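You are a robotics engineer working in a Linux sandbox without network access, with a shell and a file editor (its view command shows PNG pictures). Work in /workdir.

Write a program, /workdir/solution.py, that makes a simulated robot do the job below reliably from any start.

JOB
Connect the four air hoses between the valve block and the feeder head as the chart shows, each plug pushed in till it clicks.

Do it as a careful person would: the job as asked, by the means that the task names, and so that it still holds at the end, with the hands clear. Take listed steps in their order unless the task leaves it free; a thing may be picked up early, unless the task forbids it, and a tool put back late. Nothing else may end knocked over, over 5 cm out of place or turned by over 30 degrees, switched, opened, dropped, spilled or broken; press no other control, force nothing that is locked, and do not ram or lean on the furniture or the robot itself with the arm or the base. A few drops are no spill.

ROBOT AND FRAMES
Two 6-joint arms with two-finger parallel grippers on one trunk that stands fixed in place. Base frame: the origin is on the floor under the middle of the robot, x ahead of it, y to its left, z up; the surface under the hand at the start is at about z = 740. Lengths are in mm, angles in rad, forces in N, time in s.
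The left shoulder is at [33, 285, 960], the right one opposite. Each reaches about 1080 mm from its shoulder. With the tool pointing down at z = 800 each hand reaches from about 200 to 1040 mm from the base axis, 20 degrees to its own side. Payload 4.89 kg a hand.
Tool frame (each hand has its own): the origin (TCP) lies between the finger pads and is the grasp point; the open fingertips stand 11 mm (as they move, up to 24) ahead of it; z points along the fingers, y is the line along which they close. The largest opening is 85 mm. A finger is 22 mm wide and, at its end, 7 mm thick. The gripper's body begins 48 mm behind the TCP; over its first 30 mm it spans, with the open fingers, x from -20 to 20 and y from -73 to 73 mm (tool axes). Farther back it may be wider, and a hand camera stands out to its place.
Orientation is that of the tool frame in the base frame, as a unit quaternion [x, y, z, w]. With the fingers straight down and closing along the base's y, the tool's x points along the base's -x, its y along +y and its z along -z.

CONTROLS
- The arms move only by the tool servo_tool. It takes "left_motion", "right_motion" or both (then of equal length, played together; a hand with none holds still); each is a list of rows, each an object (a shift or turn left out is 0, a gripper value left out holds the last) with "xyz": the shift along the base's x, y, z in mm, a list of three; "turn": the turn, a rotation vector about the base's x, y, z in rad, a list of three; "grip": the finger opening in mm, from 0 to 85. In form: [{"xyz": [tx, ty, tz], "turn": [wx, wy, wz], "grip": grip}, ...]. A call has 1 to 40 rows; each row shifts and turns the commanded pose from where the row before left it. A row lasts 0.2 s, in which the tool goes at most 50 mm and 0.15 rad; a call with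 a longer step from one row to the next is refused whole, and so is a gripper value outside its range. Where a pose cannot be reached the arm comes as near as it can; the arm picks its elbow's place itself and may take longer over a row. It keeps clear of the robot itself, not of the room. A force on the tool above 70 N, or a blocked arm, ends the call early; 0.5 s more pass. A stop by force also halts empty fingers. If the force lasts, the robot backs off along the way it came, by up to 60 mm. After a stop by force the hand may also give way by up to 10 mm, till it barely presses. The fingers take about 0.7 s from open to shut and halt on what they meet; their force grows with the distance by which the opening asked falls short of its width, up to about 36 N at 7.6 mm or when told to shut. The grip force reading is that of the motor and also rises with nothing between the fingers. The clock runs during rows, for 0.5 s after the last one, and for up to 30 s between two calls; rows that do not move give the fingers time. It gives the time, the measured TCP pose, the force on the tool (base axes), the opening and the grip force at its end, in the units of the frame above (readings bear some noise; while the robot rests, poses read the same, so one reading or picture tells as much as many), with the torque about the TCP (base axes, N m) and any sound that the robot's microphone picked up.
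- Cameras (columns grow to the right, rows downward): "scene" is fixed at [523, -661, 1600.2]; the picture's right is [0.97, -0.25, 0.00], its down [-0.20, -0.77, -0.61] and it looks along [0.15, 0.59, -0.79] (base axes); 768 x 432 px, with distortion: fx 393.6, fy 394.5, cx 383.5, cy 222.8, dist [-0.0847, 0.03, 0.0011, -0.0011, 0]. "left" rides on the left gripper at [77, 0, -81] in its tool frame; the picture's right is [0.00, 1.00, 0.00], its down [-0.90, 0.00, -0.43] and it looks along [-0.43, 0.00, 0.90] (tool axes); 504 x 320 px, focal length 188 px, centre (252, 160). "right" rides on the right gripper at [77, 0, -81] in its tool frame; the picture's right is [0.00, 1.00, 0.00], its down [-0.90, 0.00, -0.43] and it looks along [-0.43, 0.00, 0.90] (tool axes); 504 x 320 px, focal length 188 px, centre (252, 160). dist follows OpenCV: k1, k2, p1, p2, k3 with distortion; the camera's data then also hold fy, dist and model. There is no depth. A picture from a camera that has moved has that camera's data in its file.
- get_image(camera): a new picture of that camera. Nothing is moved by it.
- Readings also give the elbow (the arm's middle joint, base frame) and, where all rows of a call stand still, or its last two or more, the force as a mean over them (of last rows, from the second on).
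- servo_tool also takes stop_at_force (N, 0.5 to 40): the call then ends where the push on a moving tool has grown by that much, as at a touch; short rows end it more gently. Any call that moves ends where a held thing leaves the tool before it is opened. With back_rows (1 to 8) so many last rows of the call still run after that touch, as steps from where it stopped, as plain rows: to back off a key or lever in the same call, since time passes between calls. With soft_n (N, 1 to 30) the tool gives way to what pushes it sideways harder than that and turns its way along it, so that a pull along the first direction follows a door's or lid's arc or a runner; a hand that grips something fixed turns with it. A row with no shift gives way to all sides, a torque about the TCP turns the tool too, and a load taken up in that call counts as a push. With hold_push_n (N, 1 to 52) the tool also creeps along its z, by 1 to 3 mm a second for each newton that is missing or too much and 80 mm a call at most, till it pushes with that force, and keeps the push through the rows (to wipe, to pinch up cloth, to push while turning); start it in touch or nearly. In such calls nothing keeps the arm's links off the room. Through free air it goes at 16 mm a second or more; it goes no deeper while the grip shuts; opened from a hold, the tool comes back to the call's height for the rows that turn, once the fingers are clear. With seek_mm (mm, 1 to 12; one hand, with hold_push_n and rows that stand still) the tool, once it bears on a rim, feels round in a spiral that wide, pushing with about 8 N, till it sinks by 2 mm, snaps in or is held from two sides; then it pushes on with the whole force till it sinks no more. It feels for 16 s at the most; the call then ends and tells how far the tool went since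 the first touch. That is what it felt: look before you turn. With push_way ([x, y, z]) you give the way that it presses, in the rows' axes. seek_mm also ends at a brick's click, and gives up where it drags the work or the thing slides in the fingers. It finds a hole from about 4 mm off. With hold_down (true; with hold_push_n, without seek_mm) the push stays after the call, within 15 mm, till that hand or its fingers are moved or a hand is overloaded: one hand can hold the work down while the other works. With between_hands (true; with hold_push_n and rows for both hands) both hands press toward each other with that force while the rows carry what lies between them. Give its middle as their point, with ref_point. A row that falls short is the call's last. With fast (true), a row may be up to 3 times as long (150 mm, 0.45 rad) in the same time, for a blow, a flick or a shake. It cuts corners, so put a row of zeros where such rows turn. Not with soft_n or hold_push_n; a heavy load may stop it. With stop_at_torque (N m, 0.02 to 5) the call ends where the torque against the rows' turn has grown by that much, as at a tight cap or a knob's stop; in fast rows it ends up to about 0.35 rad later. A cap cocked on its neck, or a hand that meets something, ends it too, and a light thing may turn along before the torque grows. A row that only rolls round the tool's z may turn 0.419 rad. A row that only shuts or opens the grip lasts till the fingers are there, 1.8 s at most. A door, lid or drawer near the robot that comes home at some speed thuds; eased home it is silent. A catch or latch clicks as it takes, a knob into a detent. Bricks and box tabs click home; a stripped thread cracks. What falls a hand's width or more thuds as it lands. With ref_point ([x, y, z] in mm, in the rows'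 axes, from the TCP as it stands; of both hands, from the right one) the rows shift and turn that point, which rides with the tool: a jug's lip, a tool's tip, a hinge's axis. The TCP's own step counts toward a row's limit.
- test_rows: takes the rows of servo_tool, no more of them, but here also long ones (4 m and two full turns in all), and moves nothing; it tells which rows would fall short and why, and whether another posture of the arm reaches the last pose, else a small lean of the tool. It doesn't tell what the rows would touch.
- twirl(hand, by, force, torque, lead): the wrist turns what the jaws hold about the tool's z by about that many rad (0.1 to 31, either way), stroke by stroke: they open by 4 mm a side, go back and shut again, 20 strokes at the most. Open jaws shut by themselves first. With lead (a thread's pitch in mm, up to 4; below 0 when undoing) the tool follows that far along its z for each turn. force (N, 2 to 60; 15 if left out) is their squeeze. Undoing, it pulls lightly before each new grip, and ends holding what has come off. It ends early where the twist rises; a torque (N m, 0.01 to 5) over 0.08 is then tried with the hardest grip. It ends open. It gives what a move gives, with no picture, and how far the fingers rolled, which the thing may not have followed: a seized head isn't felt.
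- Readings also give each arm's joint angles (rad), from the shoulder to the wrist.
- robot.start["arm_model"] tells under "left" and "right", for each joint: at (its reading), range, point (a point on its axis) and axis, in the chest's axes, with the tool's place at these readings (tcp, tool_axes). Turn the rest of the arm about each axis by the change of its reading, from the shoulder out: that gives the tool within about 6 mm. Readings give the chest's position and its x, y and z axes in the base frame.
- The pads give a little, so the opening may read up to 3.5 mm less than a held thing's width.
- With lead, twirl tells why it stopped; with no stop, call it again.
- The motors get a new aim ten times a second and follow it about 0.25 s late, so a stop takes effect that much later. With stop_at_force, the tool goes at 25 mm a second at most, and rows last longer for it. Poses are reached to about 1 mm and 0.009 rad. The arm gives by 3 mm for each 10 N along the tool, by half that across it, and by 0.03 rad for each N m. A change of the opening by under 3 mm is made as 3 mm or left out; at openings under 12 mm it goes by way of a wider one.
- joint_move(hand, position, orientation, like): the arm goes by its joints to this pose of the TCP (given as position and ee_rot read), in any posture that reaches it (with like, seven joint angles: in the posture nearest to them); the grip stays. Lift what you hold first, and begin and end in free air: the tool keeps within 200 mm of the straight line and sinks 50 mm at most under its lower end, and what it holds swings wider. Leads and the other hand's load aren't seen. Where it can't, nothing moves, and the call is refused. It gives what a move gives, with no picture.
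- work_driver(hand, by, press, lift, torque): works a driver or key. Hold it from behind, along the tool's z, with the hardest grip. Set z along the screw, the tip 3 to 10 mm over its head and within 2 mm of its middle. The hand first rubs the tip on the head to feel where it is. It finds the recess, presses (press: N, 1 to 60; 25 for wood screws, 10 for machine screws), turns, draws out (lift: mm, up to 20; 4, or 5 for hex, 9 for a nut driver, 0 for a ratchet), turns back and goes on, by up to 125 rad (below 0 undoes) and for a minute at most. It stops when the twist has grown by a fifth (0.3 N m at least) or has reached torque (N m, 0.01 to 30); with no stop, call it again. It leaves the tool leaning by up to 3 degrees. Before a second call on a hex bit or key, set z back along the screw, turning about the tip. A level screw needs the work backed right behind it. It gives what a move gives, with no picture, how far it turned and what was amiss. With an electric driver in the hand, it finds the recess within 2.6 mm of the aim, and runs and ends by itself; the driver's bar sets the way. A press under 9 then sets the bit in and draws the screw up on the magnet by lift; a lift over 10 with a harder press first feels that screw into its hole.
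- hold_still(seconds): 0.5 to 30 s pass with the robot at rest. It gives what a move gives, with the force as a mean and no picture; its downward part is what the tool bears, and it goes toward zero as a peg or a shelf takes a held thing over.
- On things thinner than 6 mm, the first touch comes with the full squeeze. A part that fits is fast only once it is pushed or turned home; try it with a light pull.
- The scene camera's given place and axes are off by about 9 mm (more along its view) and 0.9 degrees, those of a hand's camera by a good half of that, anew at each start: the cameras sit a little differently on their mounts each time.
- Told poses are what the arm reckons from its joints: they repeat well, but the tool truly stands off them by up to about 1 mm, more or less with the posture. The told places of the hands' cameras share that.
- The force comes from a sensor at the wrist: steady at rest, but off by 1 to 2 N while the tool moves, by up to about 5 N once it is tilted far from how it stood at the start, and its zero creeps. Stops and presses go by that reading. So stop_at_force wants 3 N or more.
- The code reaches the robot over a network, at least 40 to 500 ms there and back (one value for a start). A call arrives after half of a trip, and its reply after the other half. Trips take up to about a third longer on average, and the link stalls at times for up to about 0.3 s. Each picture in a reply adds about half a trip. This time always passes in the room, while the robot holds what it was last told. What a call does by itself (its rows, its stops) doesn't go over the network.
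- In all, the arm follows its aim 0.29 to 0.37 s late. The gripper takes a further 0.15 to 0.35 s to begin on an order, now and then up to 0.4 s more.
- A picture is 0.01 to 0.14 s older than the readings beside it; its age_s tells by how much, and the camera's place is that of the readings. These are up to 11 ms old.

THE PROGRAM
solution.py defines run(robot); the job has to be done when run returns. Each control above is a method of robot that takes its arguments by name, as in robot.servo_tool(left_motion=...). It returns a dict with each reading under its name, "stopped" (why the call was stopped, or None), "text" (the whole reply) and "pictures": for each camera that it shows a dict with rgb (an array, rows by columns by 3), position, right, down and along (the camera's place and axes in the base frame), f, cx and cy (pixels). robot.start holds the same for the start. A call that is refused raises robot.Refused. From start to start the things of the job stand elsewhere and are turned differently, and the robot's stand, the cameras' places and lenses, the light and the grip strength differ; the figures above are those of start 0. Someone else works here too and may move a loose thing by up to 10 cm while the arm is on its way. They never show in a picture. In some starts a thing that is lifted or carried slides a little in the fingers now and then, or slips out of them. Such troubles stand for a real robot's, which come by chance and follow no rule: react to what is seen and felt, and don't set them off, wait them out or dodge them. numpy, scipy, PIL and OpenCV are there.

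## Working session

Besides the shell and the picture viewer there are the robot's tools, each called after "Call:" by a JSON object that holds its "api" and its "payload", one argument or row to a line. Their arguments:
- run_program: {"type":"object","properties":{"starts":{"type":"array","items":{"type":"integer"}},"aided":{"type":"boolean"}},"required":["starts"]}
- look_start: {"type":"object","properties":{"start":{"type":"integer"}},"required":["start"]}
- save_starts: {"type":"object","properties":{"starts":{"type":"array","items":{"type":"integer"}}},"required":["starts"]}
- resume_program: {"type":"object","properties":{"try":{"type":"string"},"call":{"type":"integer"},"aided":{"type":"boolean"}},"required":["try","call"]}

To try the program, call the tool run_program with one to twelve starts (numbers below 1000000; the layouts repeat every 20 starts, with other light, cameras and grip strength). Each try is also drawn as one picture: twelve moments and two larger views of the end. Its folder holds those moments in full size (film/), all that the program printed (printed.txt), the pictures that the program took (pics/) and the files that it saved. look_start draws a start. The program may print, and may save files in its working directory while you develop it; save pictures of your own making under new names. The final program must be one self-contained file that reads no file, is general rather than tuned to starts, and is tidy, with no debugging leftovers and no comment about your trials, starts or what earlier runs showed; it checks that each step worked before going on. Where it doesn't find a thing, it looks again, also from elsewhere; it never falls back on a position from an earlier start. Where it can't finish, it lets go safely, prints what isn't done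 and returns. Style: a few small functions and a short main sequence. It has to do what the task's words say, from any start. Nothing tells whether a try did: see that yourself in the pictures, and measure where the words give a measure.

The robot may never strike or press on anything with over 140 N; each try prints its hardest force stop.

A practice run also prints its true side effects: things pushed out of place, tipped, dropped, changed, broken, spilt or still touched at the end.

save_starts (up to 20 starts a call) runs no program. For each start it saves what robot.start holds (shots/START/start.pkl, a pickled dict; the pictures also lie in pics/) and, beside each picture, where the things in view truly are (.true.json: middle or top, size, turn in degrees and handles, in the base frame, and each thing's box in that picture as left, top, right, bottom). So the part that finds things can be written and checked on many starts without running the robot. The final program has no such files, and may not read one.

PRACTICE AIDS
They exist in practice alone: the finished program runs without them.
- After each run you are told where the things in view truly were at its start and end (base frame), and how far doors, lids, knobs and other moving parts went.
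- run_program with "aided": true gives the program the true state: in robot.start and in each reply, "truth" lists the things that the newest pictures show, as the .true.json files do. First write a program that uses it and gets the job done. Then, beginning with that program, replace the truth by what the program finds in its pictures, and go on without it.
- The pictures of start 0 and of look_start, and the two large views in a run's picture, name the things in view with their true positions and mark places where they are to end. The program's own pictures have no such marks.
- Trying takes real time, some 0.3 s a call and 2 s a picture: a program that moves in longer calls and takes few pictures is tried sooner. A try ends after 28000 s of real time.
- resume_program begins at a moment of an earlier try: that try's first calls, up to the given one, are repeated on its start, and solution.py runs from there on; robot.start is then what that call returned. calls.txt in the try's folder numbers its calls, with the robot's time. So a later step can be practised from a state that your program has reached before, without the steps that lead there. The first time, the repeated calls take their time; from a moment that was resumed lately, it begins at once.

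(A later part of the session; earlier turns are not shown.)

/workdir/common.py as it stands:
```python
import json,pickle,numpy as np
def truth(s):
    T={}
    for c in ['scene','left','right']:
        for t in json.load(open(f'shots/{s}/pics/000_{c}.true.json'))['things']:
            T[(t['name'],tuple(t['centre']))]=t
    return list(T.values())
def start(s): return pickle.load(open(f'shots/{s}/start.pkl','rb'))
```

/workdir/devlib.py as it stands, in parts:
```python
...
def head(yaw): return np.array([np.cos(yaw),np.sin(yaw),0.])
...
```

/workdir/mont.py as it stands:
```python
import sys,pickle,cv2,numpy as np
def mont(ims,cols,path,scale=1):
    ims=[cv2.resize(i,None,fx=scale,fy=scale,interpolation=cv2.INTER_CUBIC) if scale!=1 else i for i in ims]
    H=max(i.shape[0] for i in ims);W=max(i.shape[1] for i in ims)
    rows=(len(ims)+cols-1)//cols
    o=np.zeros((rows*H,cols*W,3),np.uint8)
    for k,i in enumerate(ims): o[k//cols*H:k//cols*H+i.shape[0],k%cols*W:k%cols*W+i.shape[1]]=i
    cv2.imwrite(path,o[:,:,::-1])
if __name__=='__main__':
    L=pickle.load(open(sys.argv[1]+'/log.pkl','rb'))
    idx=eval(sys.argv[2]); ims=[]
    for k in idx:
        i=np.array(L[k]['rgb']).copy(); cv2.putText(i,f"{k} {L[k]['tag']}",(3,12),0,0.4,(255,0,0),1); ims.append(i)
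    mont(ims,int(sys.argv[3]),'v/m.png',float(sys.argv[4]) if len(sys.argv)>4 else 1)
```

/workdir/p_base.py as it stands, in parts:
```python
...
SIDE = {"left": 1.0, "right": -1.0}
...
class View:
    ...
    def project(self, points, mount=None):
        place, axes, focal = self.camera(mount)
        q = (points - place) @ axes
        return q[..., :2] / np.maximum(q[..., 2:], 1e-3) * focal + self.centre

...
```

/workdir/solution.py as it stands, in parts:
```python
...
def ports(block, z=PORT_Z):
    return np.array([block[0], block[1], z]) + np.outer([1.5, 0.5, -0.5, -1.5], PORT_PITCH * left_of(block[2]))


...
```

View /workdir/v/m2.png

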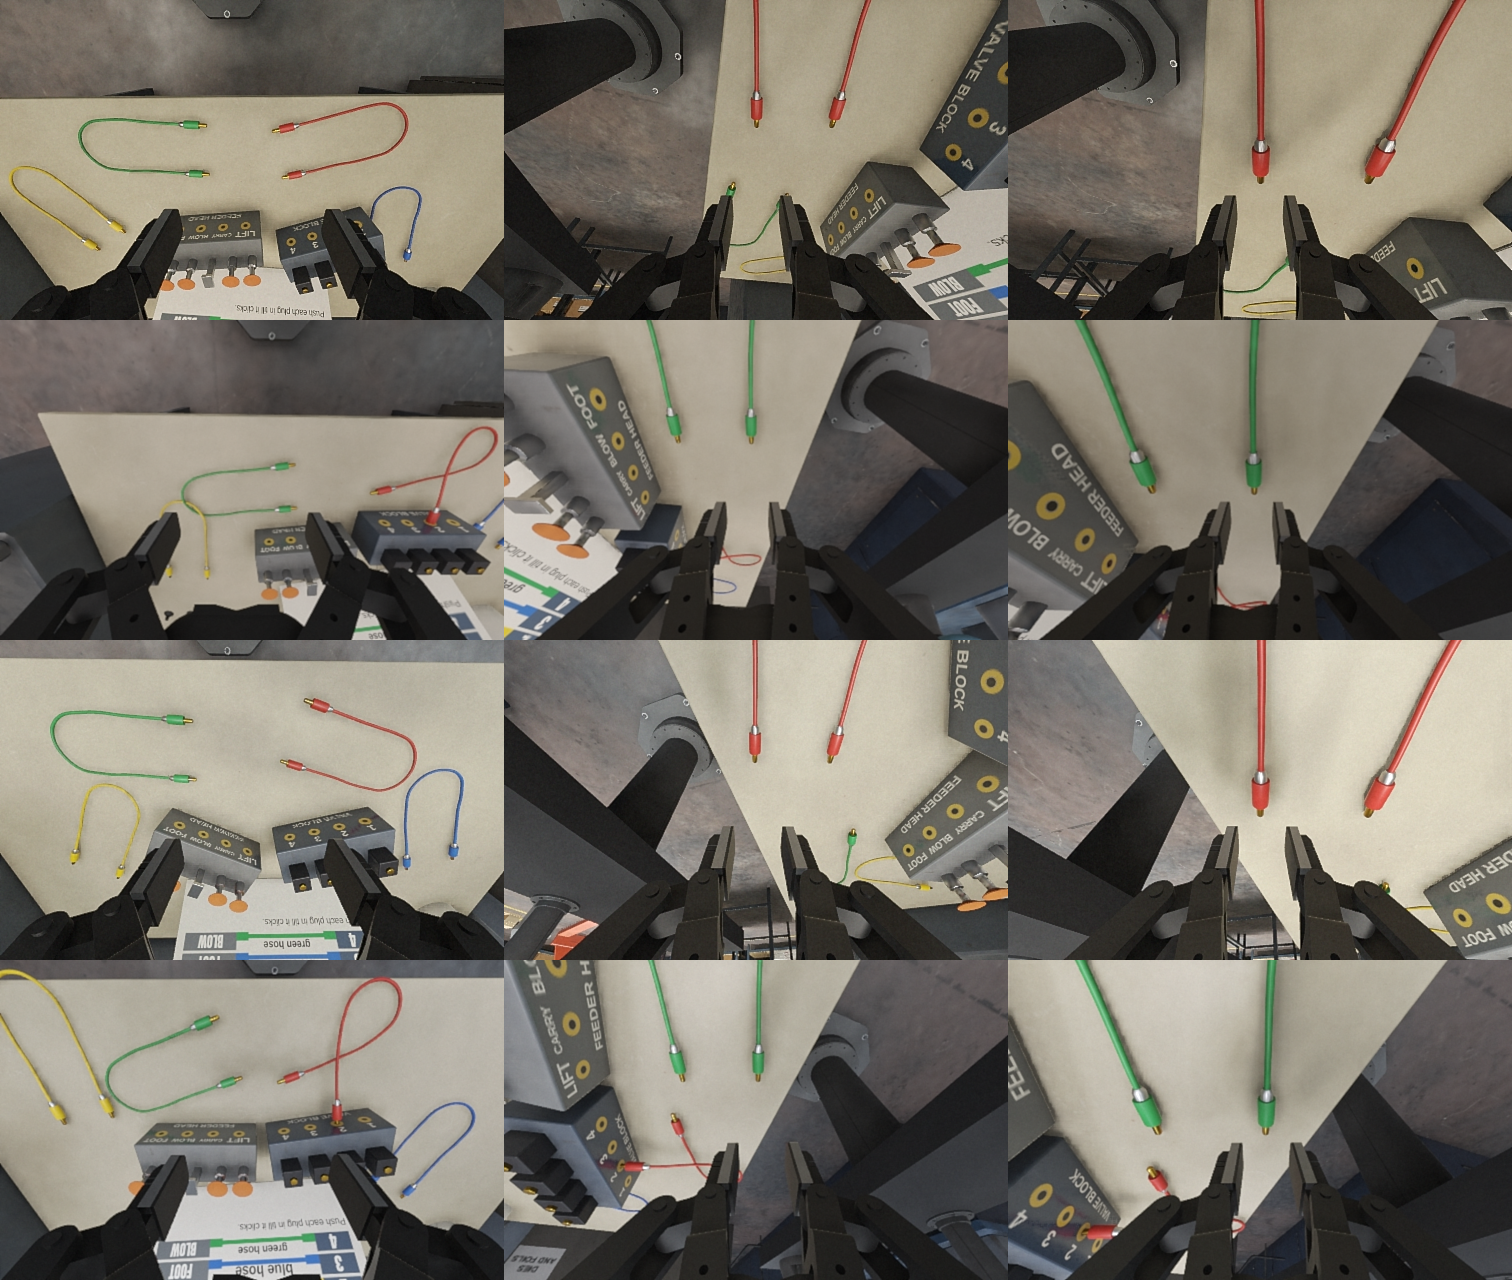

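```bash
cd /workdir && cat > m4.py <<'E'
from common import *
from p_base import *
import os
C={};B=[]
for s in sorted(map(int,os.listdir('shots'))):
    st=start(s)
    for h in SIDE:
        v=View(h,st['pictures'][h],np.zeros(7)); rgb=v.rgb
        br=rgb.min(2); m=(br>np.percentile(br,75))&(br<np.percentile(br,92))
        w=np.median(rgb[m],0); B.append(w)
        for t in json.load(open(f'shots/{s}/pics/000_{h}.true.json'))['things']:
            if 'plug' in t['name']:
                u,vv=np.round(v.project(np.array(t['centre']))).astype(int)
                if not(8<u<495 and 8<vv<185): continue
                p=rgb[vv-6:vv+7,u-6:u+7].reshape(-1,3); q=p/w
                sat=(q.max(1)-q.min(1)); k=np.argsort(-sat)[:20]
                if sat[k].mean()>0.25: C.setdefault(t['name'],[]).append(np.r_[p[k].mean(0),q[k].mean(0)*100])
B=np.array(B); print('bench',np.percentile(B,[0,10,50,90,100],axis=0).round(),np.percentile(B/B[:,1:2],[0,10,50,90,100],axis=0).round(2))
for k,a in C.items(): print(k,len(a)); print(np.percentile(a,[3,50,97],axis=0).round())
E
python3 m4.py; python3 - <<'E'
import pickle,numpy as np,sys
sys.path.insert(0,'/workdir')
from mont import mont
ims=[]
for s in (1,2,5,8):
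    L=pickle.load(open(f'/workdir/runs/005_start{s}/log.pkl','rb'))
    for k in (14,15,22,23): ims.append(np.array(L[k]['rgb'])[150:260,217:287])
    print([t for t in L[15]['truth'] if 'plug' in t['name']][:1])
mont(ims,8,'/workdir/v/m.png',2.7)
E
```

```text
bench [[116. 112. 100.]
 [164. 158. 138.]
 [180. 178. 160.]
 [200. 196. 181.]
 [224. 216. 197.]] [[0.97 1.   0.85]
 [0.99 1.   0.88]
 [1.03 1.   0.91]
 [1.06 1.   0.95]
 [1.11 1.   1.07]]
red plug 134
[[147.  60.  49.  92.  37.  35.]
 [180.  81.  71.  99.  46.  45.]
 [208. 102.  96. 105.  54.  54.]]
yellow plug 72
[[157. 138.  40. 100.  89.  28.]
 [199. 178.  63. 109. 103.  39.]
 [228. 207.  81. 117. 109.  49.]]
blue plug 52
[[ 56.  77. 114.  34.  55.  92.]
 [ 72. 106. 166.  41.  63. 105.]
 [ 95. 133. 204.  53.  69. 114.]]
green plug 136
[[ 66. 133.  78.  38.  85.  55.]
 [ 87. 162. 104.  47.  91.  63.]
 [122. 189. 128.  67.  98.  70.]]
[{'name': 'red plug', 'centre': [534.0, 174.0, 747.0], 'size': [15.0, 15.0, 49.0], 'yaw': 163.0, 'tilt': 90, 'foot_top_z': [740.0, 755.0]}]
[{'name': 'red plug', 'centre': [525.0, -37.0, 748.0], 'size': [15.0, 15.0, 49.0], 'yaw': -158.0, 'tilt': 90, 'foot_top_z': [739.0, 756.0]}]
[{'name': 'red plug', 'centre': [651.0, 179.0, 748.0], 'size': [15.0, 15.0, 49.0], 'yaw': -153.0, 'tilt': 90, 'foot_top_z': [739.0, 756.0]}]
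[{'name': 'red plug', 'centre': [624.0, 179.0, 748.0], 'size': [15.0, 15.0, 49.0], 'yaw': -165.0, 'tilt': 90, 'foot_top_z': [739.0, 756.0]}]
```

View /workdir/v/m.png

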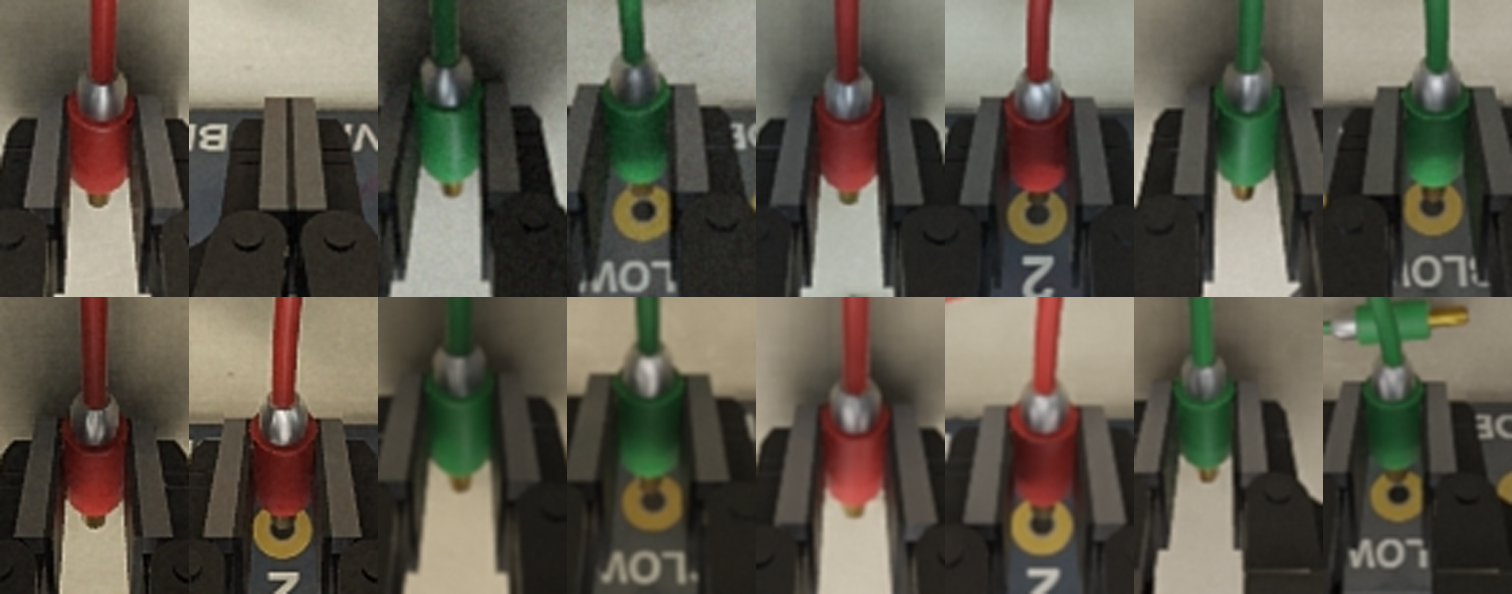

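```bash
mkdir -p /workdir/src && cd /workdir && cat > src/a_geom.py <<'E'
"""Connect the four air hoses between the valve block and the feeder head.

Lengths are in mm, angles in rad, forces in N, all in the robot's base frame.
"""
from dataclasses import dataclass
from itertools import product

import cv2
import numpy as np
from scipy.optimize import least_squares
from scipy.spatial.transform import Rotation
from scipy.special import expit

# The chart, and each block's ports from left to right.
CHART = {"red": ("1", "CARRY"), "green": ("4", "BLOW"), "blue": ("3", "FOOT"), "yellow": ("2", "LIFT")}
PORT_NAMES = (("1", "2", "3", "4"), ("LIFT", "CARRY", "BLOW", "FOOT"))

BENCH = 740.0
PORT_Z, PORT_PITCH, RING_IN, RING_OUT = BENCH + 47.6, 46.0, 4.7, 10.4
# A plug's parts: (from, to, radius) along its axis, from the middle of the barrel.
BARREL, COLLAR, NOSE, HOSE_END = (-13, 13, 7.4), (-22, -13, 5.1), (13, 27, 3.25), (-32, -22, 2.5)
LYING_Z = BENCH + BARREL[2]
PAINT = {"red": (180, 62, 58), "green": (70, 155, 90), "blue": (60, 100, 170),
         "yellow": (200, 178, 55), "brass": (165, 130, 62), "bench": (186, 180, 164)}

SIDE = {"left": 1.0, "right": -1.0}
UP = np.array([0.0, 0.0, 1.0])
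DEG = np.pi / 180


# ---------------------------------------------------------------- geometry

def heading(yaw, pitch=0.0):
    return np.array([np.cos(yaw) * np.cos(pitch), np.sin(yaw) * np.cos(pitch), np.sin(pitch)])


def left_of(yaw):
    return heading(yaw + np.pi / 2)


def bearing(vector):
    return np.arctan2(vector[1], vector[0])


def wrap(angle):
    return (angle + np.pi) % (2 * np.pi) - np.pi


def length(vector):
    return np.linalg.norm(vector, axis=-1)


def turned(rotation_vector):
    return Rotation.from_rotvec(rotation_vector).as_matrix()


def tool_axes(yaw, lean=0.0, roll=0.0):
    """Fingers down, closing across the yaw; the wrist leans back and rolls to the right."""
    z, y = heading(yaw, lean - np.pi / 2), left_of(yaw)
    return turned(roll * heading(yaw)) @ np.column_stack([np.cross(y, z), y, z])


@dataclass
class Plug:
    centre: np.ndarray
    yaw: float
    pitch: float = 0.0
    score: float = 0.0

    @property
    def axis(self):
        return heading(self.yaw, self.pitch)


E
cat > src/b_view.py <<'E'
# ---------------------------------------------------------------- pictures

class View:
    """A hand camera's picture. The mount corrects the told camera: shift, turn and focal length."""

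    def __init__(self, hand, picture, mount):
        self.hand, self.picture, self.mount = hand, picture, mount
        self.middle = np.array([picture["cx"], picture["cy"]]) - 0.5
        rgb = np.asarray(picture["rgb"], np.float32)
        top, spread = rgb.max(2), np.ptp(rgb, axis=2)
        pale = rgb[(spread < 0.28 * top) & (top < 250)]
        white = np.median(pale[pale.max(1) >= 0.75 * np.percentile(pale.max(1), 97)], 0)
        cast = white / PAINT["bench"]
        self.rgb = rgb / np.clip(cast / cast[1], 0.9, 1.1).astype(np.float32)
        self.grey, self.white = self.rgb.mean(2), white.mean()

    def camera(self, mount=None):
        mount = self.mount if mount is None else mount
        axes = np.column_stack([self.picture[key] for key in ("right", "down", "along")])
        return self.picture["position"] + axes @ mount[:3], axes @ turned(mount[3:6]), self.picture["f"] * (1 + mount[6])

    def project(self, points, mount=None):
        eye, axes, focal = self.camera(mount)
        local = (points - eye) @ axes
        return local[..., :2] / np.maximum(local[..., 2:], 1e-3) * focal + self.middle

    def rays(self, pixels):
        _, axes, focal = self.camera()
        rays = np.insert((pixels - self.middle) / focal, 2, 1.0, axis=-1) @ axes.T
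        return rays / length(rays)[..., None]

    def sample(self, image, points):
        """The image's values at a two-dimensional array of points."""
        pixels = np.clip(self.project(points), -1e4, 1e4).astype(np.float32)
        return cv2.remap(image, pixels[..., 0], pixels[..., 1], cv2.INTER_LINEAR)

    def tint(self, colour):
        """For each pixel, from 0 to 1, how clearly it has this colour, whatever its shade."""
        def chroma(rgb):
            return (rgb @ np.array([1, -0.5 + 0.866j, -0.5 - 0.866j])) / (np.max(rgb, -1) + 20)

        ratio = chroma(self.rgb) / chroma(np.array(PAINT[colour]))
        floor = 0.42 if colour == "blue" else 0.22
        return np.clip((ratio.real - 1.3 * abs(ratio.imag) - floor) / (0.8 - floor), 0, 1).astype(np.float32)

    def yellowness(self):
        red, green, blue = np.moveaxis(self.rgb, 2, 0)
        return np.clip(np.minimum(red, 1.25 * green) - blue, 0, None)


E
cat > src/c_plug.py <<'E'
# ---------------------------------------------------------------- finding plugs

def plug_likeness(view, tint, brass, centres, yaw):
    """How well a barrel with a nose before it and a hose behind it fits at each of the centres."""
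    axis = heading(yaw)
    across = np.cross(centres - view.camera()[0], axis)
    across /= length(across)[:, None]

    def probe(image, along, sideways):
        s, t = np.array(list(product(along, sideways))).T
        return view.sample(image, centres[:, None] + s[:, None] * axis + t[:, None] * across[:, None])

    barrel = probe(tint, (-9, -3, 3, 9), (-4.5, 0, 4.5)).mean(1)
    around = (probe(tint, (-9, 0, 9), (-12, 12)).mean(1) + probe(tint, (-24, 24), (-7, 7)).mean(1)) / 2
    hose = probe(tint, (-32, -38), (-3, 0, 3)).reshape(-1, 2, 3).max(2).mean(1)
    ends = 0.2 * hose + 0.2 * probe(brass, (20, 24), (0,)).mean(1) - 0.2 * probe(tint, (37, 43), (0,)).mean(1)
    return barrel * (0.6 + ends) - 0.7 * around


def plugs_in(view, colour):
    """Rough poses of the plugs of this colour that seem to lie on the bench, best first."""
    tint, brass = view.tint(colour), view.tint("brass")
    thick = cv2.distanceTransform((tint > 0.5).astype(np.uint8), cv2.DIST_L2, 5).ravel()
    eye, _, focal = view.camera()
    pixels = np.argwhere(thick.reshape(tint.shape) > 1)[:, ::-1]
    rays = view.rays(pixels)
    distance = (eye[2] - LYING_Z) / np.maximum(-rays[:, 2], 1e-3)
    radius = thick[thick > 1] * distance * (rays @ view.camera()[1][:, 2]) / focal
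    centres = (eye + rays * distance[:, None])[(radius > 4) & (radius < 16) & (distance < 620)][:20000]
    if not len(centres):
        return []
    yaws = np.arange(-180, 180, 10) * DEG
    scores = np.array([plug_likeness(view, tint, brass, centres, yaw) for yaw in yaws])
    best, plugs = scores.max(0), []
    while best.max() > 0.4:
        k = best.argmax()
        plugs.append(Plug(centres[k], yaws[scores[:, k].argmax()], 0.0, best[k]))
        best[length(centres - centres[k]) < 18] = 0
    return plugs


def coverage(eye, rays, plug, part, blur):
    """How much of each ray's pixel a cylindrical part of the plug covers."""
    start, end, radius = part
    axis, offset = plug.axis, eye - plug.centre
    cos = rays @ axis
    sin = np.sqrt(1 - cos ** 2) + 1e-6
    side = rays @ np.cross(axis, offset) / sin
    along = (offset @ axis - cos * (rays @ offset)) / sin ** 2
    chord = np.sqrt(np.maximum(radius ** 2 - side ** 2, 0))
    beyond = (abs(along - (start + end) / 2) - (end - start) / 2) * sin - chord * abs(cos)
    return expit((radius - abs(side)) / blur) * expit(-beyond / blur)


def fit_plug(views, colour, guess, leeway):
    """Fit the plug's outline to the views. Leeway: how far it may be off along, across, up, in yaw and pitch."""
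    frame = np.array([heading(guess.yaw), left_of(guess.yaw), UP])
    yellow = float(colour == "yellow")
    looks = {BARREL: (1, 0.7 * yellow), HOSE_END: (1, 0.7 * yellow), COLLAR: (0, 0), NOSE: (0.6 * yellow, 0.8)}
    samples = []
    for view in views:
        eye, _, focal = view.camera()
        pixels = np.argwhere(np.ones_like(view.grey, bool))[:, ::-1]
        rays = view.rays(pixels)
        near = coverage(eye, rays, guess, (-31, 33, 14), 1.0) > 0.5
        seen = np.column_stack([view.tint(name).ravel()[near] for name in (colour, "brass")])
        samples.append((eye, rays[near], seen, 0.4 * length(guess.centre - eye) / focal))

    def pose(x):
        return Plug(guess.centre + x[:3] @ frame, guess.yaw + x[3], guess.pitch + x[4])

    def misfit(x):
        plug, errors = pose(x * leeway), []
        for eye, rays, seen, blur in samples:
            drawn = np.zeros_like(seen)
            for part in sorted(looks, reverse=(eye - guess.centre) @ guess.axis < 0):
                cover = coverage(eye, rays, plug, part, blur)[:, None]
                drawn += cover * (np.array(looks[part]) - drawn)
            errors.append((drawn - seen).ravel())
        return np.concatenate(errors + [x * 0.6])

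    result = least_squares(misfit, np.zeros(5), loss="soft_l1", f_scale=0.5, max_nfev=30)
    plug = pose(result.x * leeway)
    covers = [(coverage(eye, rays, plug, BARREL, blur), seen[:, 0]) for eye, rays, seen, blur in samples]
    plug.score = min(cover @ seen / (cover.sum() + 5) for cover, seen in covers)
    return plug


E
cat > t1.py <<'E'
import pickle,time,sys
exec(''.join(open(f'src/{n}.py').read() for n in('a_geom','b_view','c_plug')))
import re
from mont import mont
np.set_printoptions(precision=1,suppress=True,linewidth=150)
def tplugs(l,c): return [(np.array(t['centre'])-2.5*heading((t['yaw']+90)*DEG),(t['yaw']+90)*DEG,t['tilt']) for t in l['truth'] if t['name']==c+' plug']
ims=[]
for s in (1,2,5,8):
    L=pickle.load(open(f'runs/005_start{s}/log.pkl','rb'))
    line=[x for x in open(f'runs/005_start{s}/printed.txt') if 'rms' in x][2]
    x=np.array(eval(re.search(r'\[.*\]',line).group())); M={'left':x[:7],'right':x[7:14]}
    V=[View(l['cam'],l,M[l['cam']]) for l in L]
    for k in (11,19):
        im=V[k].rgb.clip(0,255).astype(np.uint8).copy()
        for c in CHART:
            t0=time.time(); P=plugs_in(V[k],c); T=tplugs(L[k],c); out=[]
            for p in P:
                e=min([(int(length(p.centre-t[0])),int(wrap(p.yaw-t[1])/DEG)) for t in T]+[(999,0)])
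                out.append(f'{p.score:.2f}{e}')
                a,b=V[k].project(np.array([p.centre,p.centre+40*p.axis])).astype(int); cv2.line(im,tuple(map(int,a)),tuple(map(int,b)),(255,0,255),1)
            print(s,k,c,len(T),' '.join(out[:6]),len(P))
        ims.append(im)
    for k,c in((12,'red'),(20,'green')):
        for p in plugs_in(V[k],c)[:2]:
            t0=time.time(); q=fit_plug(V[k:k+2],c,p,np.array([10,10,5,.3,.15])); t=min(tplugs(L[k],c),key=lambda t:length(t[0]-q.centre))
            print('  fit',q.centre-t[0],q.centre[2].round(1),round(wrap(q.yaw-t[1])/DEG,1),round(q.pitch/DEG,1),t[2]-90,round(q.score,2),round(time.time()-t0,2))
mont(ims,3,'v/m.png')
E
python3 t1.py
```

```text
1 11 red 2 0.85(3, -3) 0.78(2, -3) 2
1 11 green 2 0.83(2, 4) 0.70(1, 4) 2
1 11 blue 2 0.58(4, 0) 1
1 11 yellow 2 0.98(2, -2) 0.85(1, -2) 0.43(35, 167) 0.40(19, -171) 4
1 19 red 2 0.77(6, -1) 0.71(6, -3) 2
1 19 green 2 0.72(1, 4) 0.59(2, 4) 2
1 19 blue 2  0
1 19 yellow 2 0.74(3, -2) 1
  fit [-0.5  1.2  0.1] 747.1 0.6 -1.0 0 0.71 0.3
  fit [-1.   0.2 -0.2] 746.8 -0.2 -1.4 0 0.72 0.18
  fit [-0.5  1.8 -3.5] 743.5 0.4 -1.8 0 0.63 0.27
  fit [ 0.2 -0.4 -0.1] 746.9 -1.1 -1.2 0 0.64 0.26
2 11 red 2 0.91(1, -3) 0.83(0, -3) 2
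2 11 green 2 0.96(2, 0) 0.81(1, 0) 2
2 11 blue 2 0.55(1, 2) 1
2 11 yellow 2 0.69(6, 152) 1
2 19 red 2 0.94(46, 0) 0.84(3, -1) 2
2 19 green 2 0.86(1, 0) 0.75(1, 0) 2
2 19 blue 1 0.69(0, 2) 1
2 19 yellow 2 0.95(2, 2) 0.92(2, 2) 0.43(213, -118) 3
  fit [-0.2  1.1 -0.2] 746.8 -0.0 -2.5 0 0.71 0.17
  fit [ 0.5  1.5 -0.4] 746.6 1.1 -1.2 0 0.73 0.22
  fit [-2.   2.  -2.9] 744.1 -0.4 -1.4 0 0.67 0.25
  fit [-1.3 -0.5  0.2] 747.2 -1.1 -0.7 0 0.67 0.31
5 11 red 2 0.93(1, -4) 0.85(1, -4) 2
5 11 green 2 0.80(2, 3) 0.69(2, 3) 2
5 11 blue 1  0
5 11 yellow 2 0.90(1, 4) 1
5 19 red 2 0.87(76, 0) 0.69(2, 0) 2
5 19 green 2 0.61(1, 3) 0.51(1, 3) 2
5 19 blue 1  0
5 19 yellow 2 0.75(1, -4) 0.62(1, -6) 2
  fit [0.5 0.2 0.4] 747.4 0.2 -0.3 0 0.75 0.22
  fit [ 0.  -0.9  0.1] 747.1 -0.2 -1.2 0 0.72 0.24
  fit [ 0.7 -0.1 -0.8] 746.2 -0.6 -0.7 0 0.64 0.21
  fit [ 0.5  0.9 -1.9] 745.1 -0.0 -3.2 0 0.63 0.23
8 11 red 2 0.80(1, -4) 0.71(0, -4) 2
8 11 green 2 0.56(2, 0) 0.47(2, 13) 2
8 11 blue 2 0.56(4, 0) 0.56(1, 0) 2
8 11 yellow 2  0
8 19 red 2 0.79(2, -6) 0.78(70, 8) 2
8 19 green 2 0.67(0, 0) 0.54(1, 3) 2
8 19 blue 2  0
8 19 yellow 2 0.67(4, 2) 0.62(2, -8) 2
  fit [ 0.5 -0.7 -0.8] 746.2 -0.1 -2.4 0 0.68 0.2
  fit [ 0.9 -0.5 -0.1] 746.9 0.5 -0.8 0 0.7 0.18
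  fit [-0.1 -0.4 -0.7] 746.3 0.2 -2.2 0 0.62 0.27
  fit [ 0.7 -0.7 -0.4] 746.6 -0.1 -0.1 0 0.64 0.17
```

```bash
cd /workdir && cat > t2.py <<'E'
exec(open('t1.py').read().split('ims=[]')[0])
ims=[]
for s in (1,2,5,8):
    L=pickle.load(open(f'runs/005_start{s}/log.pkl','rb'))
    line=[x for x in open(f'runs/005_start{s}/printed.txt') if 'rms' in x][2]
    x=np.array(eval(re.search(r'\[.*\]',line).group())); M={'left':x[:7],'right':x[7:14]}
    V=[View(l['cam'],l,M[l['cam']]) for l in L]
    for k,c in((13,'red'),(14,'red'),(15,'red'),(21,'green'),(22,'green'),(23,'green')):
        r0=120 if k in(13,21) else 160
        im=np.dstack([V[k].tint(c),V[k].tint('brass'),0*V[k].grey])*255
        ims.append(im[r0:r0+85,227:277].astype(np.uint8))
        if k in(13,21): continue
        h=L[k]['cam']; p=np.array(L[k]['last'][h+'_position']); R=Rotation.from_quat(L[k]['last'][h+'_ee_rot']).as_matrix()
        g=Plug(p+19.6*R[:,2],bearing(-R[:,0]))
        for lee in([4,1,.01,.05,.1],[4,1,4,.05,.1]):
            q=fit_plug([V[k]],c,g,np.array(lee))
            print(s,k,np.array([g.axis,left_of(g.yaw),UP])@(q.centre-g.centre),round((q.yaw-g.yaw)/DEG,1),round(q.pitch/DEG,1),round(q.score,2),'z',g.centre[2].round(1),end=' | ')
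        print()
mont(ims,12,'v/m.png',2.5)
E
python3 t2.py
```

```text
1 14 [-0.6  0.4  0. ] -0.5 -1.1 0.7 z 747.4 | 1 14 [-0.7  0.4  0. ] -0.3 -1.2 0.7 z 747.4 | 
1 15 [-1.4 -0.2 -0. ] 0.3 -34.1 0.0 z 801.4 | 1 15 [ 1.1 -0.1 -4.3] 0.8 -35.0 0.0 z 801.4 | 
1 22 [-2.4  0.  -0. ] -0.1 -2.1 0.6 z 747.8 | 1 22 [ 0.1 -0.1 -2. ] -0.2 -1.2 0.62 z 747.8 | 
1 23 [-2.8  0.1 -0. ] -0.1 0.3 0.6 z 801.8 | 1 23 [ 0.1 -0.  -2.2] 0.1 0.8 0.63 z 801.8 | 
2 14 [-2.7  0.6 -0. ] -0.1 -1.7 0.69 z 747.4 | 2 14 [-1.9  0.6 -0.5] -0.1 -1.3 0.69 z 747.4 | 
2 15 [-1.5  0.4 -0. ] -0.6 0.3 0.69 z 800.7 | 2 15 [-0.7  0.5 -0.5] -0.4 0.6 0.69 z 800.7 | 
2 22 [-1.9  0.6  0. ] 0.0 -1.7 0.61 z 747.5 | 2 22 [ 0.1  0.7 -1.6] -0.2 -1.0 0.63 z 747.5 | 
2 23 [-1.   0.2 -0. ] -0.1 -0.3 0.62 z 801.8 | 2 23 [ 0.2  0.4 -0.9] 0.1 0.4 0.63 z 801.8 | 
5 14 [ 0.8 -0.3 -0. ] 0.1 -0.3 0.68 z 747.5 | 5 14 [-0.  -0.2  0.6] 0.2 -0.5 0.68 z 747.5 | 
5 15 [ 1.1 -0.1  0. ] -0.1 0.2 0.69 z 802.4 | 5 15 [ 0.2 -0.1  0.7] -0.1 0.2 0.68 z 802.4 | 
5 22 [-1.6 -0.4  0. ] 0.0 -1.7 0.62 z 747.6 | 5 22 [ 0.2 -0.3 -1.4] 0.1 -1.0 0.63 z 747.6 | 
5 23 [ 0.1 -0.7  0. ] -0.2 0.7 0.59 z 801.9 | 5 23 [ 0.4 -0.4 -0.2] -0.0 0.6 0.59 z 801.9 | 
8 14 [-0.1  0.1  0. ] -0.1 -1.4 0.68 z 747.6 | 8 14 [-0.3  0.1  0.1] -0.2 -1.5 0.68 z 747.6 | 
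8 15 [0.2 0.2 0. ] 0.0 0.2 0.71 z 800.8 | 8 15 [-0.1  0.2  0.3] 0.1 0.5 0.7 z 800.8 | 
8 22 [-2.2 -0.1 -0. ] 0.0 -2.5 0.62 z 747.3 | 8 22 [-0.  -0.2 -1.7] 0.3 -1.3 0.63 z 747.3 | 
8 23 [-0.8 -0.7 -0. ] -0.0 -0.1 0.61 z 801.2 | 8 23 [-0.  -0.5 -0.5] -0.2 0.0 0.62 z 801.2 | 
```

View /workdir/v/m.png

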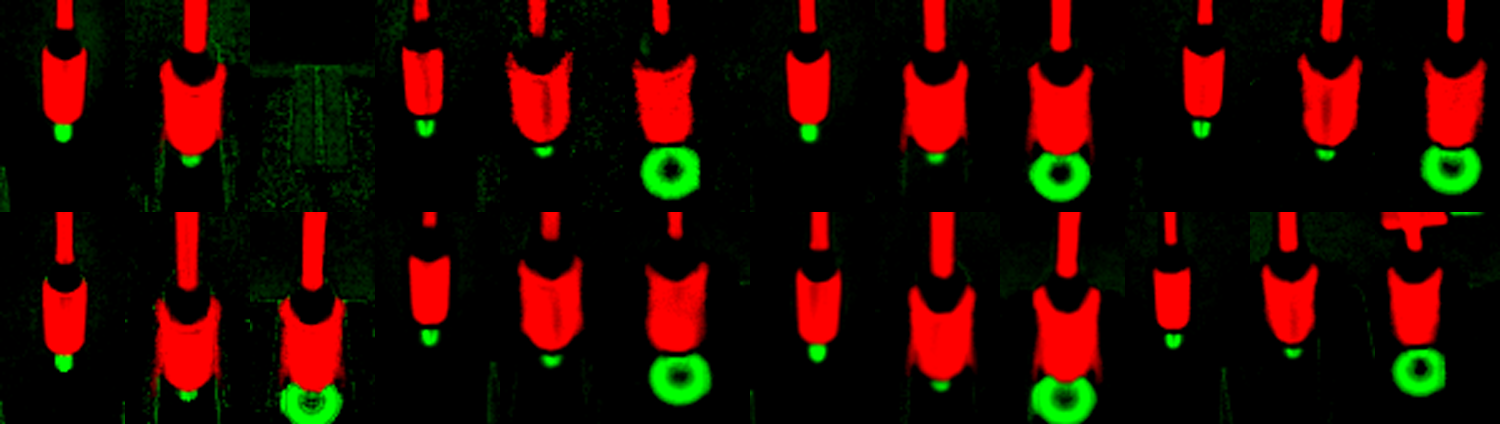

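```bash
cd /workdir && python3 - <<'E'
from common import *
st=start(3)
m=st['arm_model']['left']
print(type(m), m.keys() if isinstance(m,dict) else '')
print(str(m)[:900]); print([k for k in st])
from p_base import *
from mont import mont
import re
ims=[]
for s in (1,8):
    L=pickle.load(open(f'runs/005_start{s}/log.pkl','rb'))
    x=np.array(eval(re.search(r'\[.*\]',[x for x in open(f'runs/005_start{s}/printed.txt') if 'rms' in x][2]).group())); M={'left':x[:7],'right':x[7:14]}
    print(x[20])
    for k in range(1,11):
        v=View(L[k]['cam'],L[k],M[L[k]['cam']]); b=x[14:17] if k<6 else x[17:20]
        a,u=np.meshgrid(np.arange(105,-105,-.7),np.arange(42,-50,-.7))
        ims.append(v.sample(v.rgb,np.array([b[0],b[1],x[20]])+a[...,None]*left_of(b[2])+u[...,None]*UP).astype(np.uint8))
mont(ims,5,'v/m.png')
E
```

```text
<class 'dict'> dict_keys(['at', 'range', 'point', 'axis', 'slides', 'tcp', 'tool_axes'])
{'at': [0.29915, 0.13806, 0.0, 1.51669, 1.65544, 1.57062, 0.29985], 'range': [[-2.96706, 2.96706], [-1.65806, 1.95477], [0.0, 0.0], [0.03491, 2.86234], [-1.15192, 4.76475], [-2.96706, 2.96706], [-3.05433, 3.05433]], 'point': [[60.0, 420.0, 0.0], [19.3, 288.1, 0.0], [19.3, 288.1, 0.0], [113.8, 396.1, 421.0], [487.1, 280.9, 388.1], [449.7, 159.6, 388.1], [545.3, 130.1, 288.2]], 'axis': [[0.0, 0.0, -1.0], [0.2947, 0.9556, 0.0], [0.0, 0.0, 0.0], [0.2947, 0.9556, 0.0], [-0.2947, -0.9556, 0.0], [0.9556, -0.2947, 0.0008], [-0.0007, 0.0005, 1.0]], 'slides': [False, False, False, False, False, False, False], 'tcp': [545.4, 130.0, 146.1], 'tool_axes': [[-1.0, -0.0007, -0.0007], [-0.0007, 1.0, -0.0005], [0.0007, -0.0005, -1.0]]}
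['stopped', 'text', 'clock', 'left_position', 'left_ee_rot', 'left_contact_force', 'left_moment', 'left_width', 'left_gripper_force', 'left_joint angles', 'left_elbow', 'right_position', 'right_ee_rot', 'right_contact_force', 'right_moment', 'right_width', 'right_gripper_force', 'right_joint angles', 'right_elbow', 'chest position', 'chest axes', 'pictures', 'arm_model']
787.654
787.344
```

View /workdir/v/m.png

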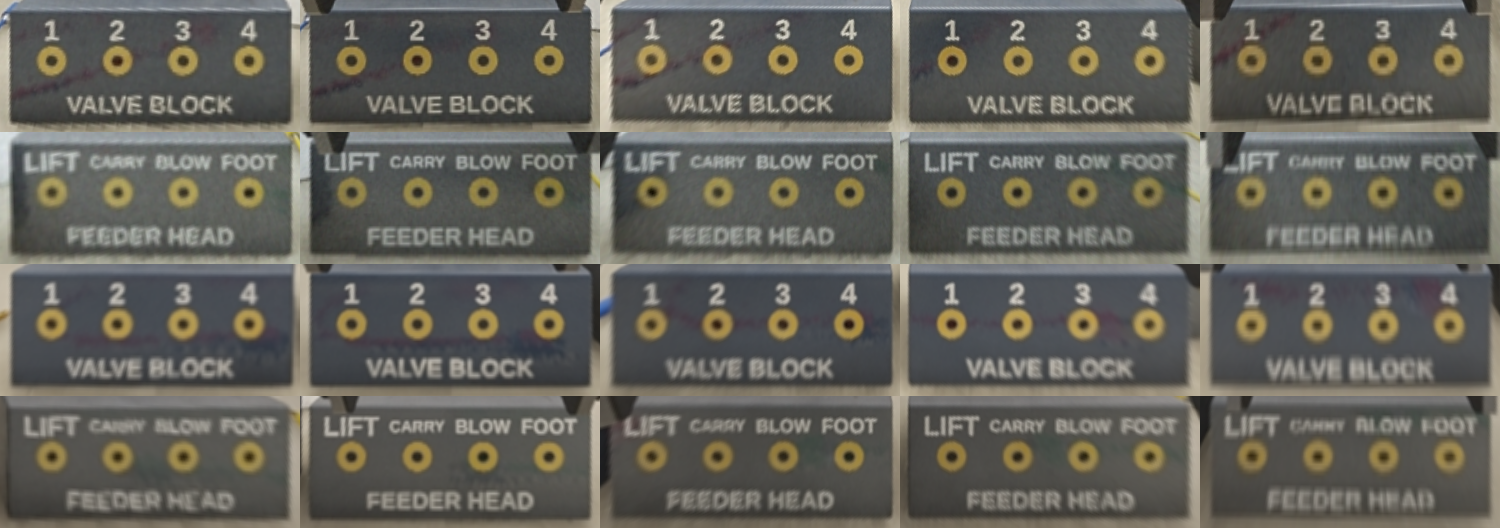

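```bash
cd /workdir && python3 - <<'E'
import re
a=open('src/a_geom.py').read()
a=a[:a.index('def tool_axes')]+'''def frame_of(yaw, roll=0.0, pitch=0.0):
    """Columns: ahead, left and up. Roll tips the up axis to the right, pitch lifts the front."""
    return Rotation.from_euler("ZXY", [yaw, roll, -pitch]).as_matrix()


def tool_axes(yaw, roll=0.0, lean=0.0):
    """Fingers down and closing across the yaw; lean takes the wrist back, roll to the right."""
    return frame_of(yaw, roll, lean) * [-1, 1, -1]


def grid(*spans):
    """All combinations of the spans' values, with the coordinates in the last dimension."""
    return np.stack(np.meshgrid(*spans, indexing="ij"), -1)


@dataclass
class Pose:
    point: np.ndarray
    frame: np.ndarray
    score: float = 0.0

    axis = property(lambda self: self.frame[:, 0])
    yaw = property(lambda self: bearing(self.axis))
    pitch = property(lambda self: np.arcsin(self.axis[2]))

    def at(self, local):
        return self.point + np.asarray(local) @ self.frame.T

    def local(self, points):
        return (points - self.point) @ self.frame

    def shifted(self, *local):
        return Pose(self.at(local), self.frame)

    def raised(self, height):
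        return Pose(self.point + height * UP, self.frame)

    def inverse(self):
        return Pose(-self.point @ self.frame, self.frame.T)

    def __mul__(self, other):
        return Pose(self.at(other.point), self.frame @ other.frame)


class Setback(Exception):
    """A step did not work out and has to be tried again."""


'''
a=a.replace('''SIDE = {''','''# The fingertips stand FINGER ahead of the TCP; a barrel is held GRIP ahead of it, with this lean.
FINGER, GRIP, LEAN = 23.3, 19.6, np.radians(15)
SEAT = 14.0

SIDE = {''')
open('src/a_geom.py','w').write(a)
E
cat > src/b_view.py <<'E'
# ---------------------------------------------------------------- pictures

class View:
    """A hand camera's picture, read with what its arm has learnt of the camera's mount and colour cast."""

    def __init__(self, arm, picture):
        self.arm, self.picture = arm, picture
        self.middle = np.array([picture["cx"], picture["cy"]]) - 0.5
        self.rgb = (picture["rgb"] / arm.cast).astype(np.float32)
        self.grey = self.rgb.mean(2)
        self.yellowness = np.clip(np.minimum(self.rgb[..., 0], 1.25 * self.rgb[..., 1]) - self.rgb[..., 2], 0, None)

    def camera(self):
        axes, mount = np.column_stack([self.picture[key] for key in ("right", "down", "along")]), self.arm.mount
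        return self.picture["position"] + axes @ mount[:3], axes @ turned(mount[3:6]), self.picture["f"] * (1 + mount[6])

    eye = property(lambda self: self.camera()[0])

    def project(self, points):
        eye, axes, focal = self.camera()
        local = (points - eye) @ axes
        return local[..., :2] / np.maximum(local[..., 2:], 1e-3) * focal + self.middle

    def rays(self):
        _, axes, focal = self.camera()
        pixels = grid(*map(np.arange, self.grey.shape))[..., ::-1]
        rays = np.insert((pixels - self.middle) / focal, 2, 1.0, axis=-1) @ axes.T
        return rays / length(rays)[..., None]

    def sample(self, image, points):
        """The image's values at a two-dimensional array of points."""
        pixels = np.clip(self.project(points), -1e4, 1e4).astype(np.float32)
        return cv2.remap(image, pixels[..., 0], pixels[..., 1], cv2.INTER_LINEAR)

    def tint(self, colour):
        """For each pixel, from 0 to 1, how clearly it has this colour, whatever its shade."""
        def chroma(rgb):
            return (rgb @ np.array([1, -0.5 + 0.866j, -0.5 - 0.866j])) / (np.max(rgb, -1) + 20)

        ratio = chroma(self.rgb) / chroma(np.array(PAINT[colour]))
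        floor = 0.42 if colour == "blue" else 0.22
        return np.clip((ratio.real - 1.3 * abs(ratio.imag) - floor) / (0.8 - floor), 0, 1).astype(np.float32)

    def bare_bench(self):
        pale = self.grey > 0.55 * np.percentile(self.grey, 90)
        return (pale & (np.max([self.tint(colour) for colour in CHART], 0) < 0.3)).astype(np.float32)


E
cat > src/c_plug.py <<'E'
# ---------------------------------------------------------------- seeing plugs

def plug_likeness(view, tint, brass, centres, yaw):
    """How well a barrel with a nose before it and a hose behind it fits at each of the centres."""
    axis = heading(yaw)
    across = np.cross(centres - view.eye, axis)
    across /= length(across)[:, None]

    def probe(image, along, sideways):
        s, t = grid(along, sideways).reshape(-1, 2).T
        return view.sample(image, centres[:, None] + s[:, None] * axis + t[:, None] * across[:, None])

    barrel = probe(tint, (-9, -3, 3, 9), (-4.5, 0, 4.5)).mean(1)
    around = (probe(tint, (-9, 0, 9), (-12, 12)).mean(1) + probe(tint, (-24, 24), (-7, 7)).mean(1)) / 2
    hose = probe(tint, (-32, -38), (-3, 0, 3)).reshape(-1, 2, 3).max(2).mean(1)
    ends = hose + probe(brass, (20, 24), (0,)).mean(1) - probe(tint, (37, 43), (0,)).mean(1)
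    return barrel * (0.6 + 0.2 * ends) - 0.7 * around


def lying_plugs(views, colour):
    """Rough poses, best first, of the plugs of this colour that all the views show at the bench's height."""
    maps = [(view, view.tint(colour), view.tint("brass")) for view in views]
    spots = grid(np.arange(-350, 350, 2.0), np.arange(-400, 400, 2.0), [0])[:, :, 0] + [*views[0].eye[:2], LYING_Z]
    solid = np.min([cv2.blur(view.sample(tint, spots), (5, 5)) for view, tint, _ in maps], 0)
    centres = spots[solid > 0.55][:20000]
    if not len(centres):
        return []
    yaws = np.arange(-180, 180, 10) * DEG
    scores = np.array([np.mean([plug_likeness(*m, centres, yaw) for m in maps], 0) for yaw in yaws])
    best, plugs = scores.max(0), []
    while best.max() > 0.42:
        k = best.argmax()
        plugs.append(Pose(centres[k], frame_of(yaws[scores[:, k].argmax()]), best[k]))
        best[(length(centres - centres[k]) < 20) | (length(centres - plugs[-1].at([20, 0, 0])) < 12)] = 0
    return plugs


def coverage(eye, rays, plug, part, blur, swell=0.0):
    """How much of each ray's pixel a cylindrical part of the plug covers."""
    start, end, radius = part
    offset = eye - plug.point
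    cos = rays @ plug.axis
    sin = np.sqrt(1 - cos ** 2) + 1e-6
    side = rays @ np.cross(plug.axis, offset) / sin
    along = (offset @ plug.axis - cos * (rays @ offset)) / sin ** 2
    chord = np.sqrt(np.maximum(radius ** 2 - side ** 2, 0))
    beyond = (abs(along - (start + end) / 2) - (end - start) / 2) * sin - chord * abs(cos)
    return expit((radius - abs(side)) / blur + swell) * expit(swell - beyond / blur)


def fit_plug(views, colour, guess, leeway):
    """Fit the plug's outline to the views; the score tells how much of the barrel shows its colour.

    The leeway says how far the guess may be off along, across and up, and in yaw and pitch.
    """
    yellow = float(colour == "yellow")
    looks = {HOSE_END: (1, 0.7 * yellow), COLLAR: (0, 0), BARREL: (1, 0.7 * yellow), NOSE: (0.6 * yellow, 0.8)}
    samples = []
    for view in views:
        rays = view.rays()
        near = coverage(view.eye, rays, guess, (-29, 31, 13), 1.0) > 0.5
        seen = np.column_stack([view.tint(name)[near] for name in (colour, "brass")])
        samples.append((view.eye, rays[near], seen, 0.4 * length(guess.point - view.eye) / view.camera()[2]))

    def pose(x):
        x = x[:5] * leeway
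        return guess * Pose(x[:3], frame_of(x[3], 0, x[4]))

    def draw(x, eye, rays, blur, paint):
        drawn = 0
        for part in sorted(looks, reverse=bool(guess.local(eye)[0] < 0)):
            cover = coverage(eye, rays, pose(x), part, blur, -x[5] if part == COLLAR else x[5])
            drawn = drawn + cover[:, None] * (np.array(paint(part)) - drawn)
        return drawn

    def misfit(x):
        return np.concatenate([(draw(x, eye, rays, blur, looks.get) - seen).ravel()
                               for eye, rays, seen, blur in samples] + [0.6 * x])

    x = least_squares(misfit, np.zeros(6), loss="soft_l1", f_scale=0.5, max_nfev=30).x
    plug = pose(x)
    barrels = [(draw(x, eye, rays, blur, lambda part: [part == BARREL])[:, 0], seen[:, 0]) for eye, rays, seen, blur in samples]
    plug.score = min(barrel @ seen / (barrel.sum() + 2) for barrel, seen in barrels)
    return plug


E
cat > src/d_block.py <<'E'
# ---------------------------------------------------------------- seeing blocks

class Block:
    """A valve block or feeder head. Its pose lies amid its ports, with the axis pointing into them."""
    ACROSS = PORT_PITCH * np.array([1.5, 0.5, -0.5, -1.5])
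    STEP = 0.5
    FACE = grid([0], np.arange(-100, 100, STEP), np.arange(-14, 34, STEP))[0]

    def __init__(self, place):
        self.place = np.array(place, float)  # x, y, z, yaw
        self.face = None
        self.plugged = set()

    pose = property(lambda self: Pose(self.place[:3], frame_of(self.place[3])))

    def boxes(self):
        """Body, fittings on top and plugs, each as (pose, lower corner, upper corner)."""
        corners = [((0, -100, -60), (80, 100, 37)), ((28, -88, 0), (68, 88, 83))]
        corners += [((-38, self.ACROSS[k] - 8, -8), (0, self.ACROSS[k] + 8, 8)) for k in self.plugged]
        return [(self.pose, np.array(low), np.array(high)) for low, high in corners]


@dataclass
class Port:
    name: str
    colour: str
    block: Block
    index: int
    clicked: bool = False

    pose = property(lambda self: self.block.pose.shifted(0, Block.ACROSS[self.index], 0))
    plugged = property(lambda self: self.index in self.block.plugged)


def port_rows(view):
    """The two best rows of four yellow rings, as (score, block)."""
    step = 3.0
    spots = grid(np.arange(480, 980, step), np.arange(-450, 520, step), [PORT_Z])[:, :, 0]
    tint = view.yellowness / (view.rgb.max(2) + 20)
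    circle = [heading(np.pi / 2, k * np.pi / 4) for k in range(8)]
    on = np.sort([view.sample(tint, spots + 7.3 * c) for c in circle], 0)[:6].mean(0)
    off = np.sort([view.sample(tint, spots + 15.0 * c) for c in circle], 0)[2:7].mean(0)
    ring = np.clip(on - off, -0.1, 0.3)
    yaws = np.arange(-60, 61, 2) * DEG
    scores = np.array([np.mean([cv2.warpAffine(ring, np.float32([[1, 0, v], [0, 1, u]]), ring.shape[::-1])
                                for u, v, _ in np.outer(Block.ACROSS / step, left_of(yaw))], 0) for yaw in yaws])
    rows = []
    for _ in range(2):
        k, i, j = np.unravel_index(scores.argmax(), scores.shape)
        rows.append((scores[k, i, j], Block([*spots[i, j], yaws[k]])))
        scores[:, length(spots - spots[i, j]) < 170] = -1
    return rows


def match_mark(view, image, template, mark, reach):
    """Find a template of a block's face near the pose where it belongs. Gives the match and its pixel."""
    margin = int(reach / Block.STEP)
    spans = [(np.arange(size + 2 * margin) - (size - 1) / 2 - margin) * Block.STEP for size in template.shape]
    match = cv2.matchTemplate(view.sample(image, mark.at(grid([0], *spans)[0])), template, cv2.TM_CCOEFF_NORMED)
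    i, j = np.array(np.unravel_index(match[1:-1, 1:-1].argmax(), np.array(match.shape) - 2)) + 1
    peaks = [k - margin + np.clip(0.5 * (a - c) / min(a - 2 * b + c, -1e-9), -1, 1)
             for k, (a, b, c) in ((i, match[i - 1:i + 2, j]), (j, match[i, j - 1:j + 2]))]
    return match[i, j], view.project(mark.at(np.array([0, *peaks]) * Block.STEP))


def sightings(views, block, reach):
    """The block's free rings and labels that show clearly, as (view, block, spot on the face, pixel)."""
    radius = length(grid(*2 * [np.arange(-26, 27) * Block.STEP]))
    ring = cv2.GaussianBlur(np.float32((radius > RING_IN) & (radius < RING_OUT)), (0, 0), 1.8)
    found = []
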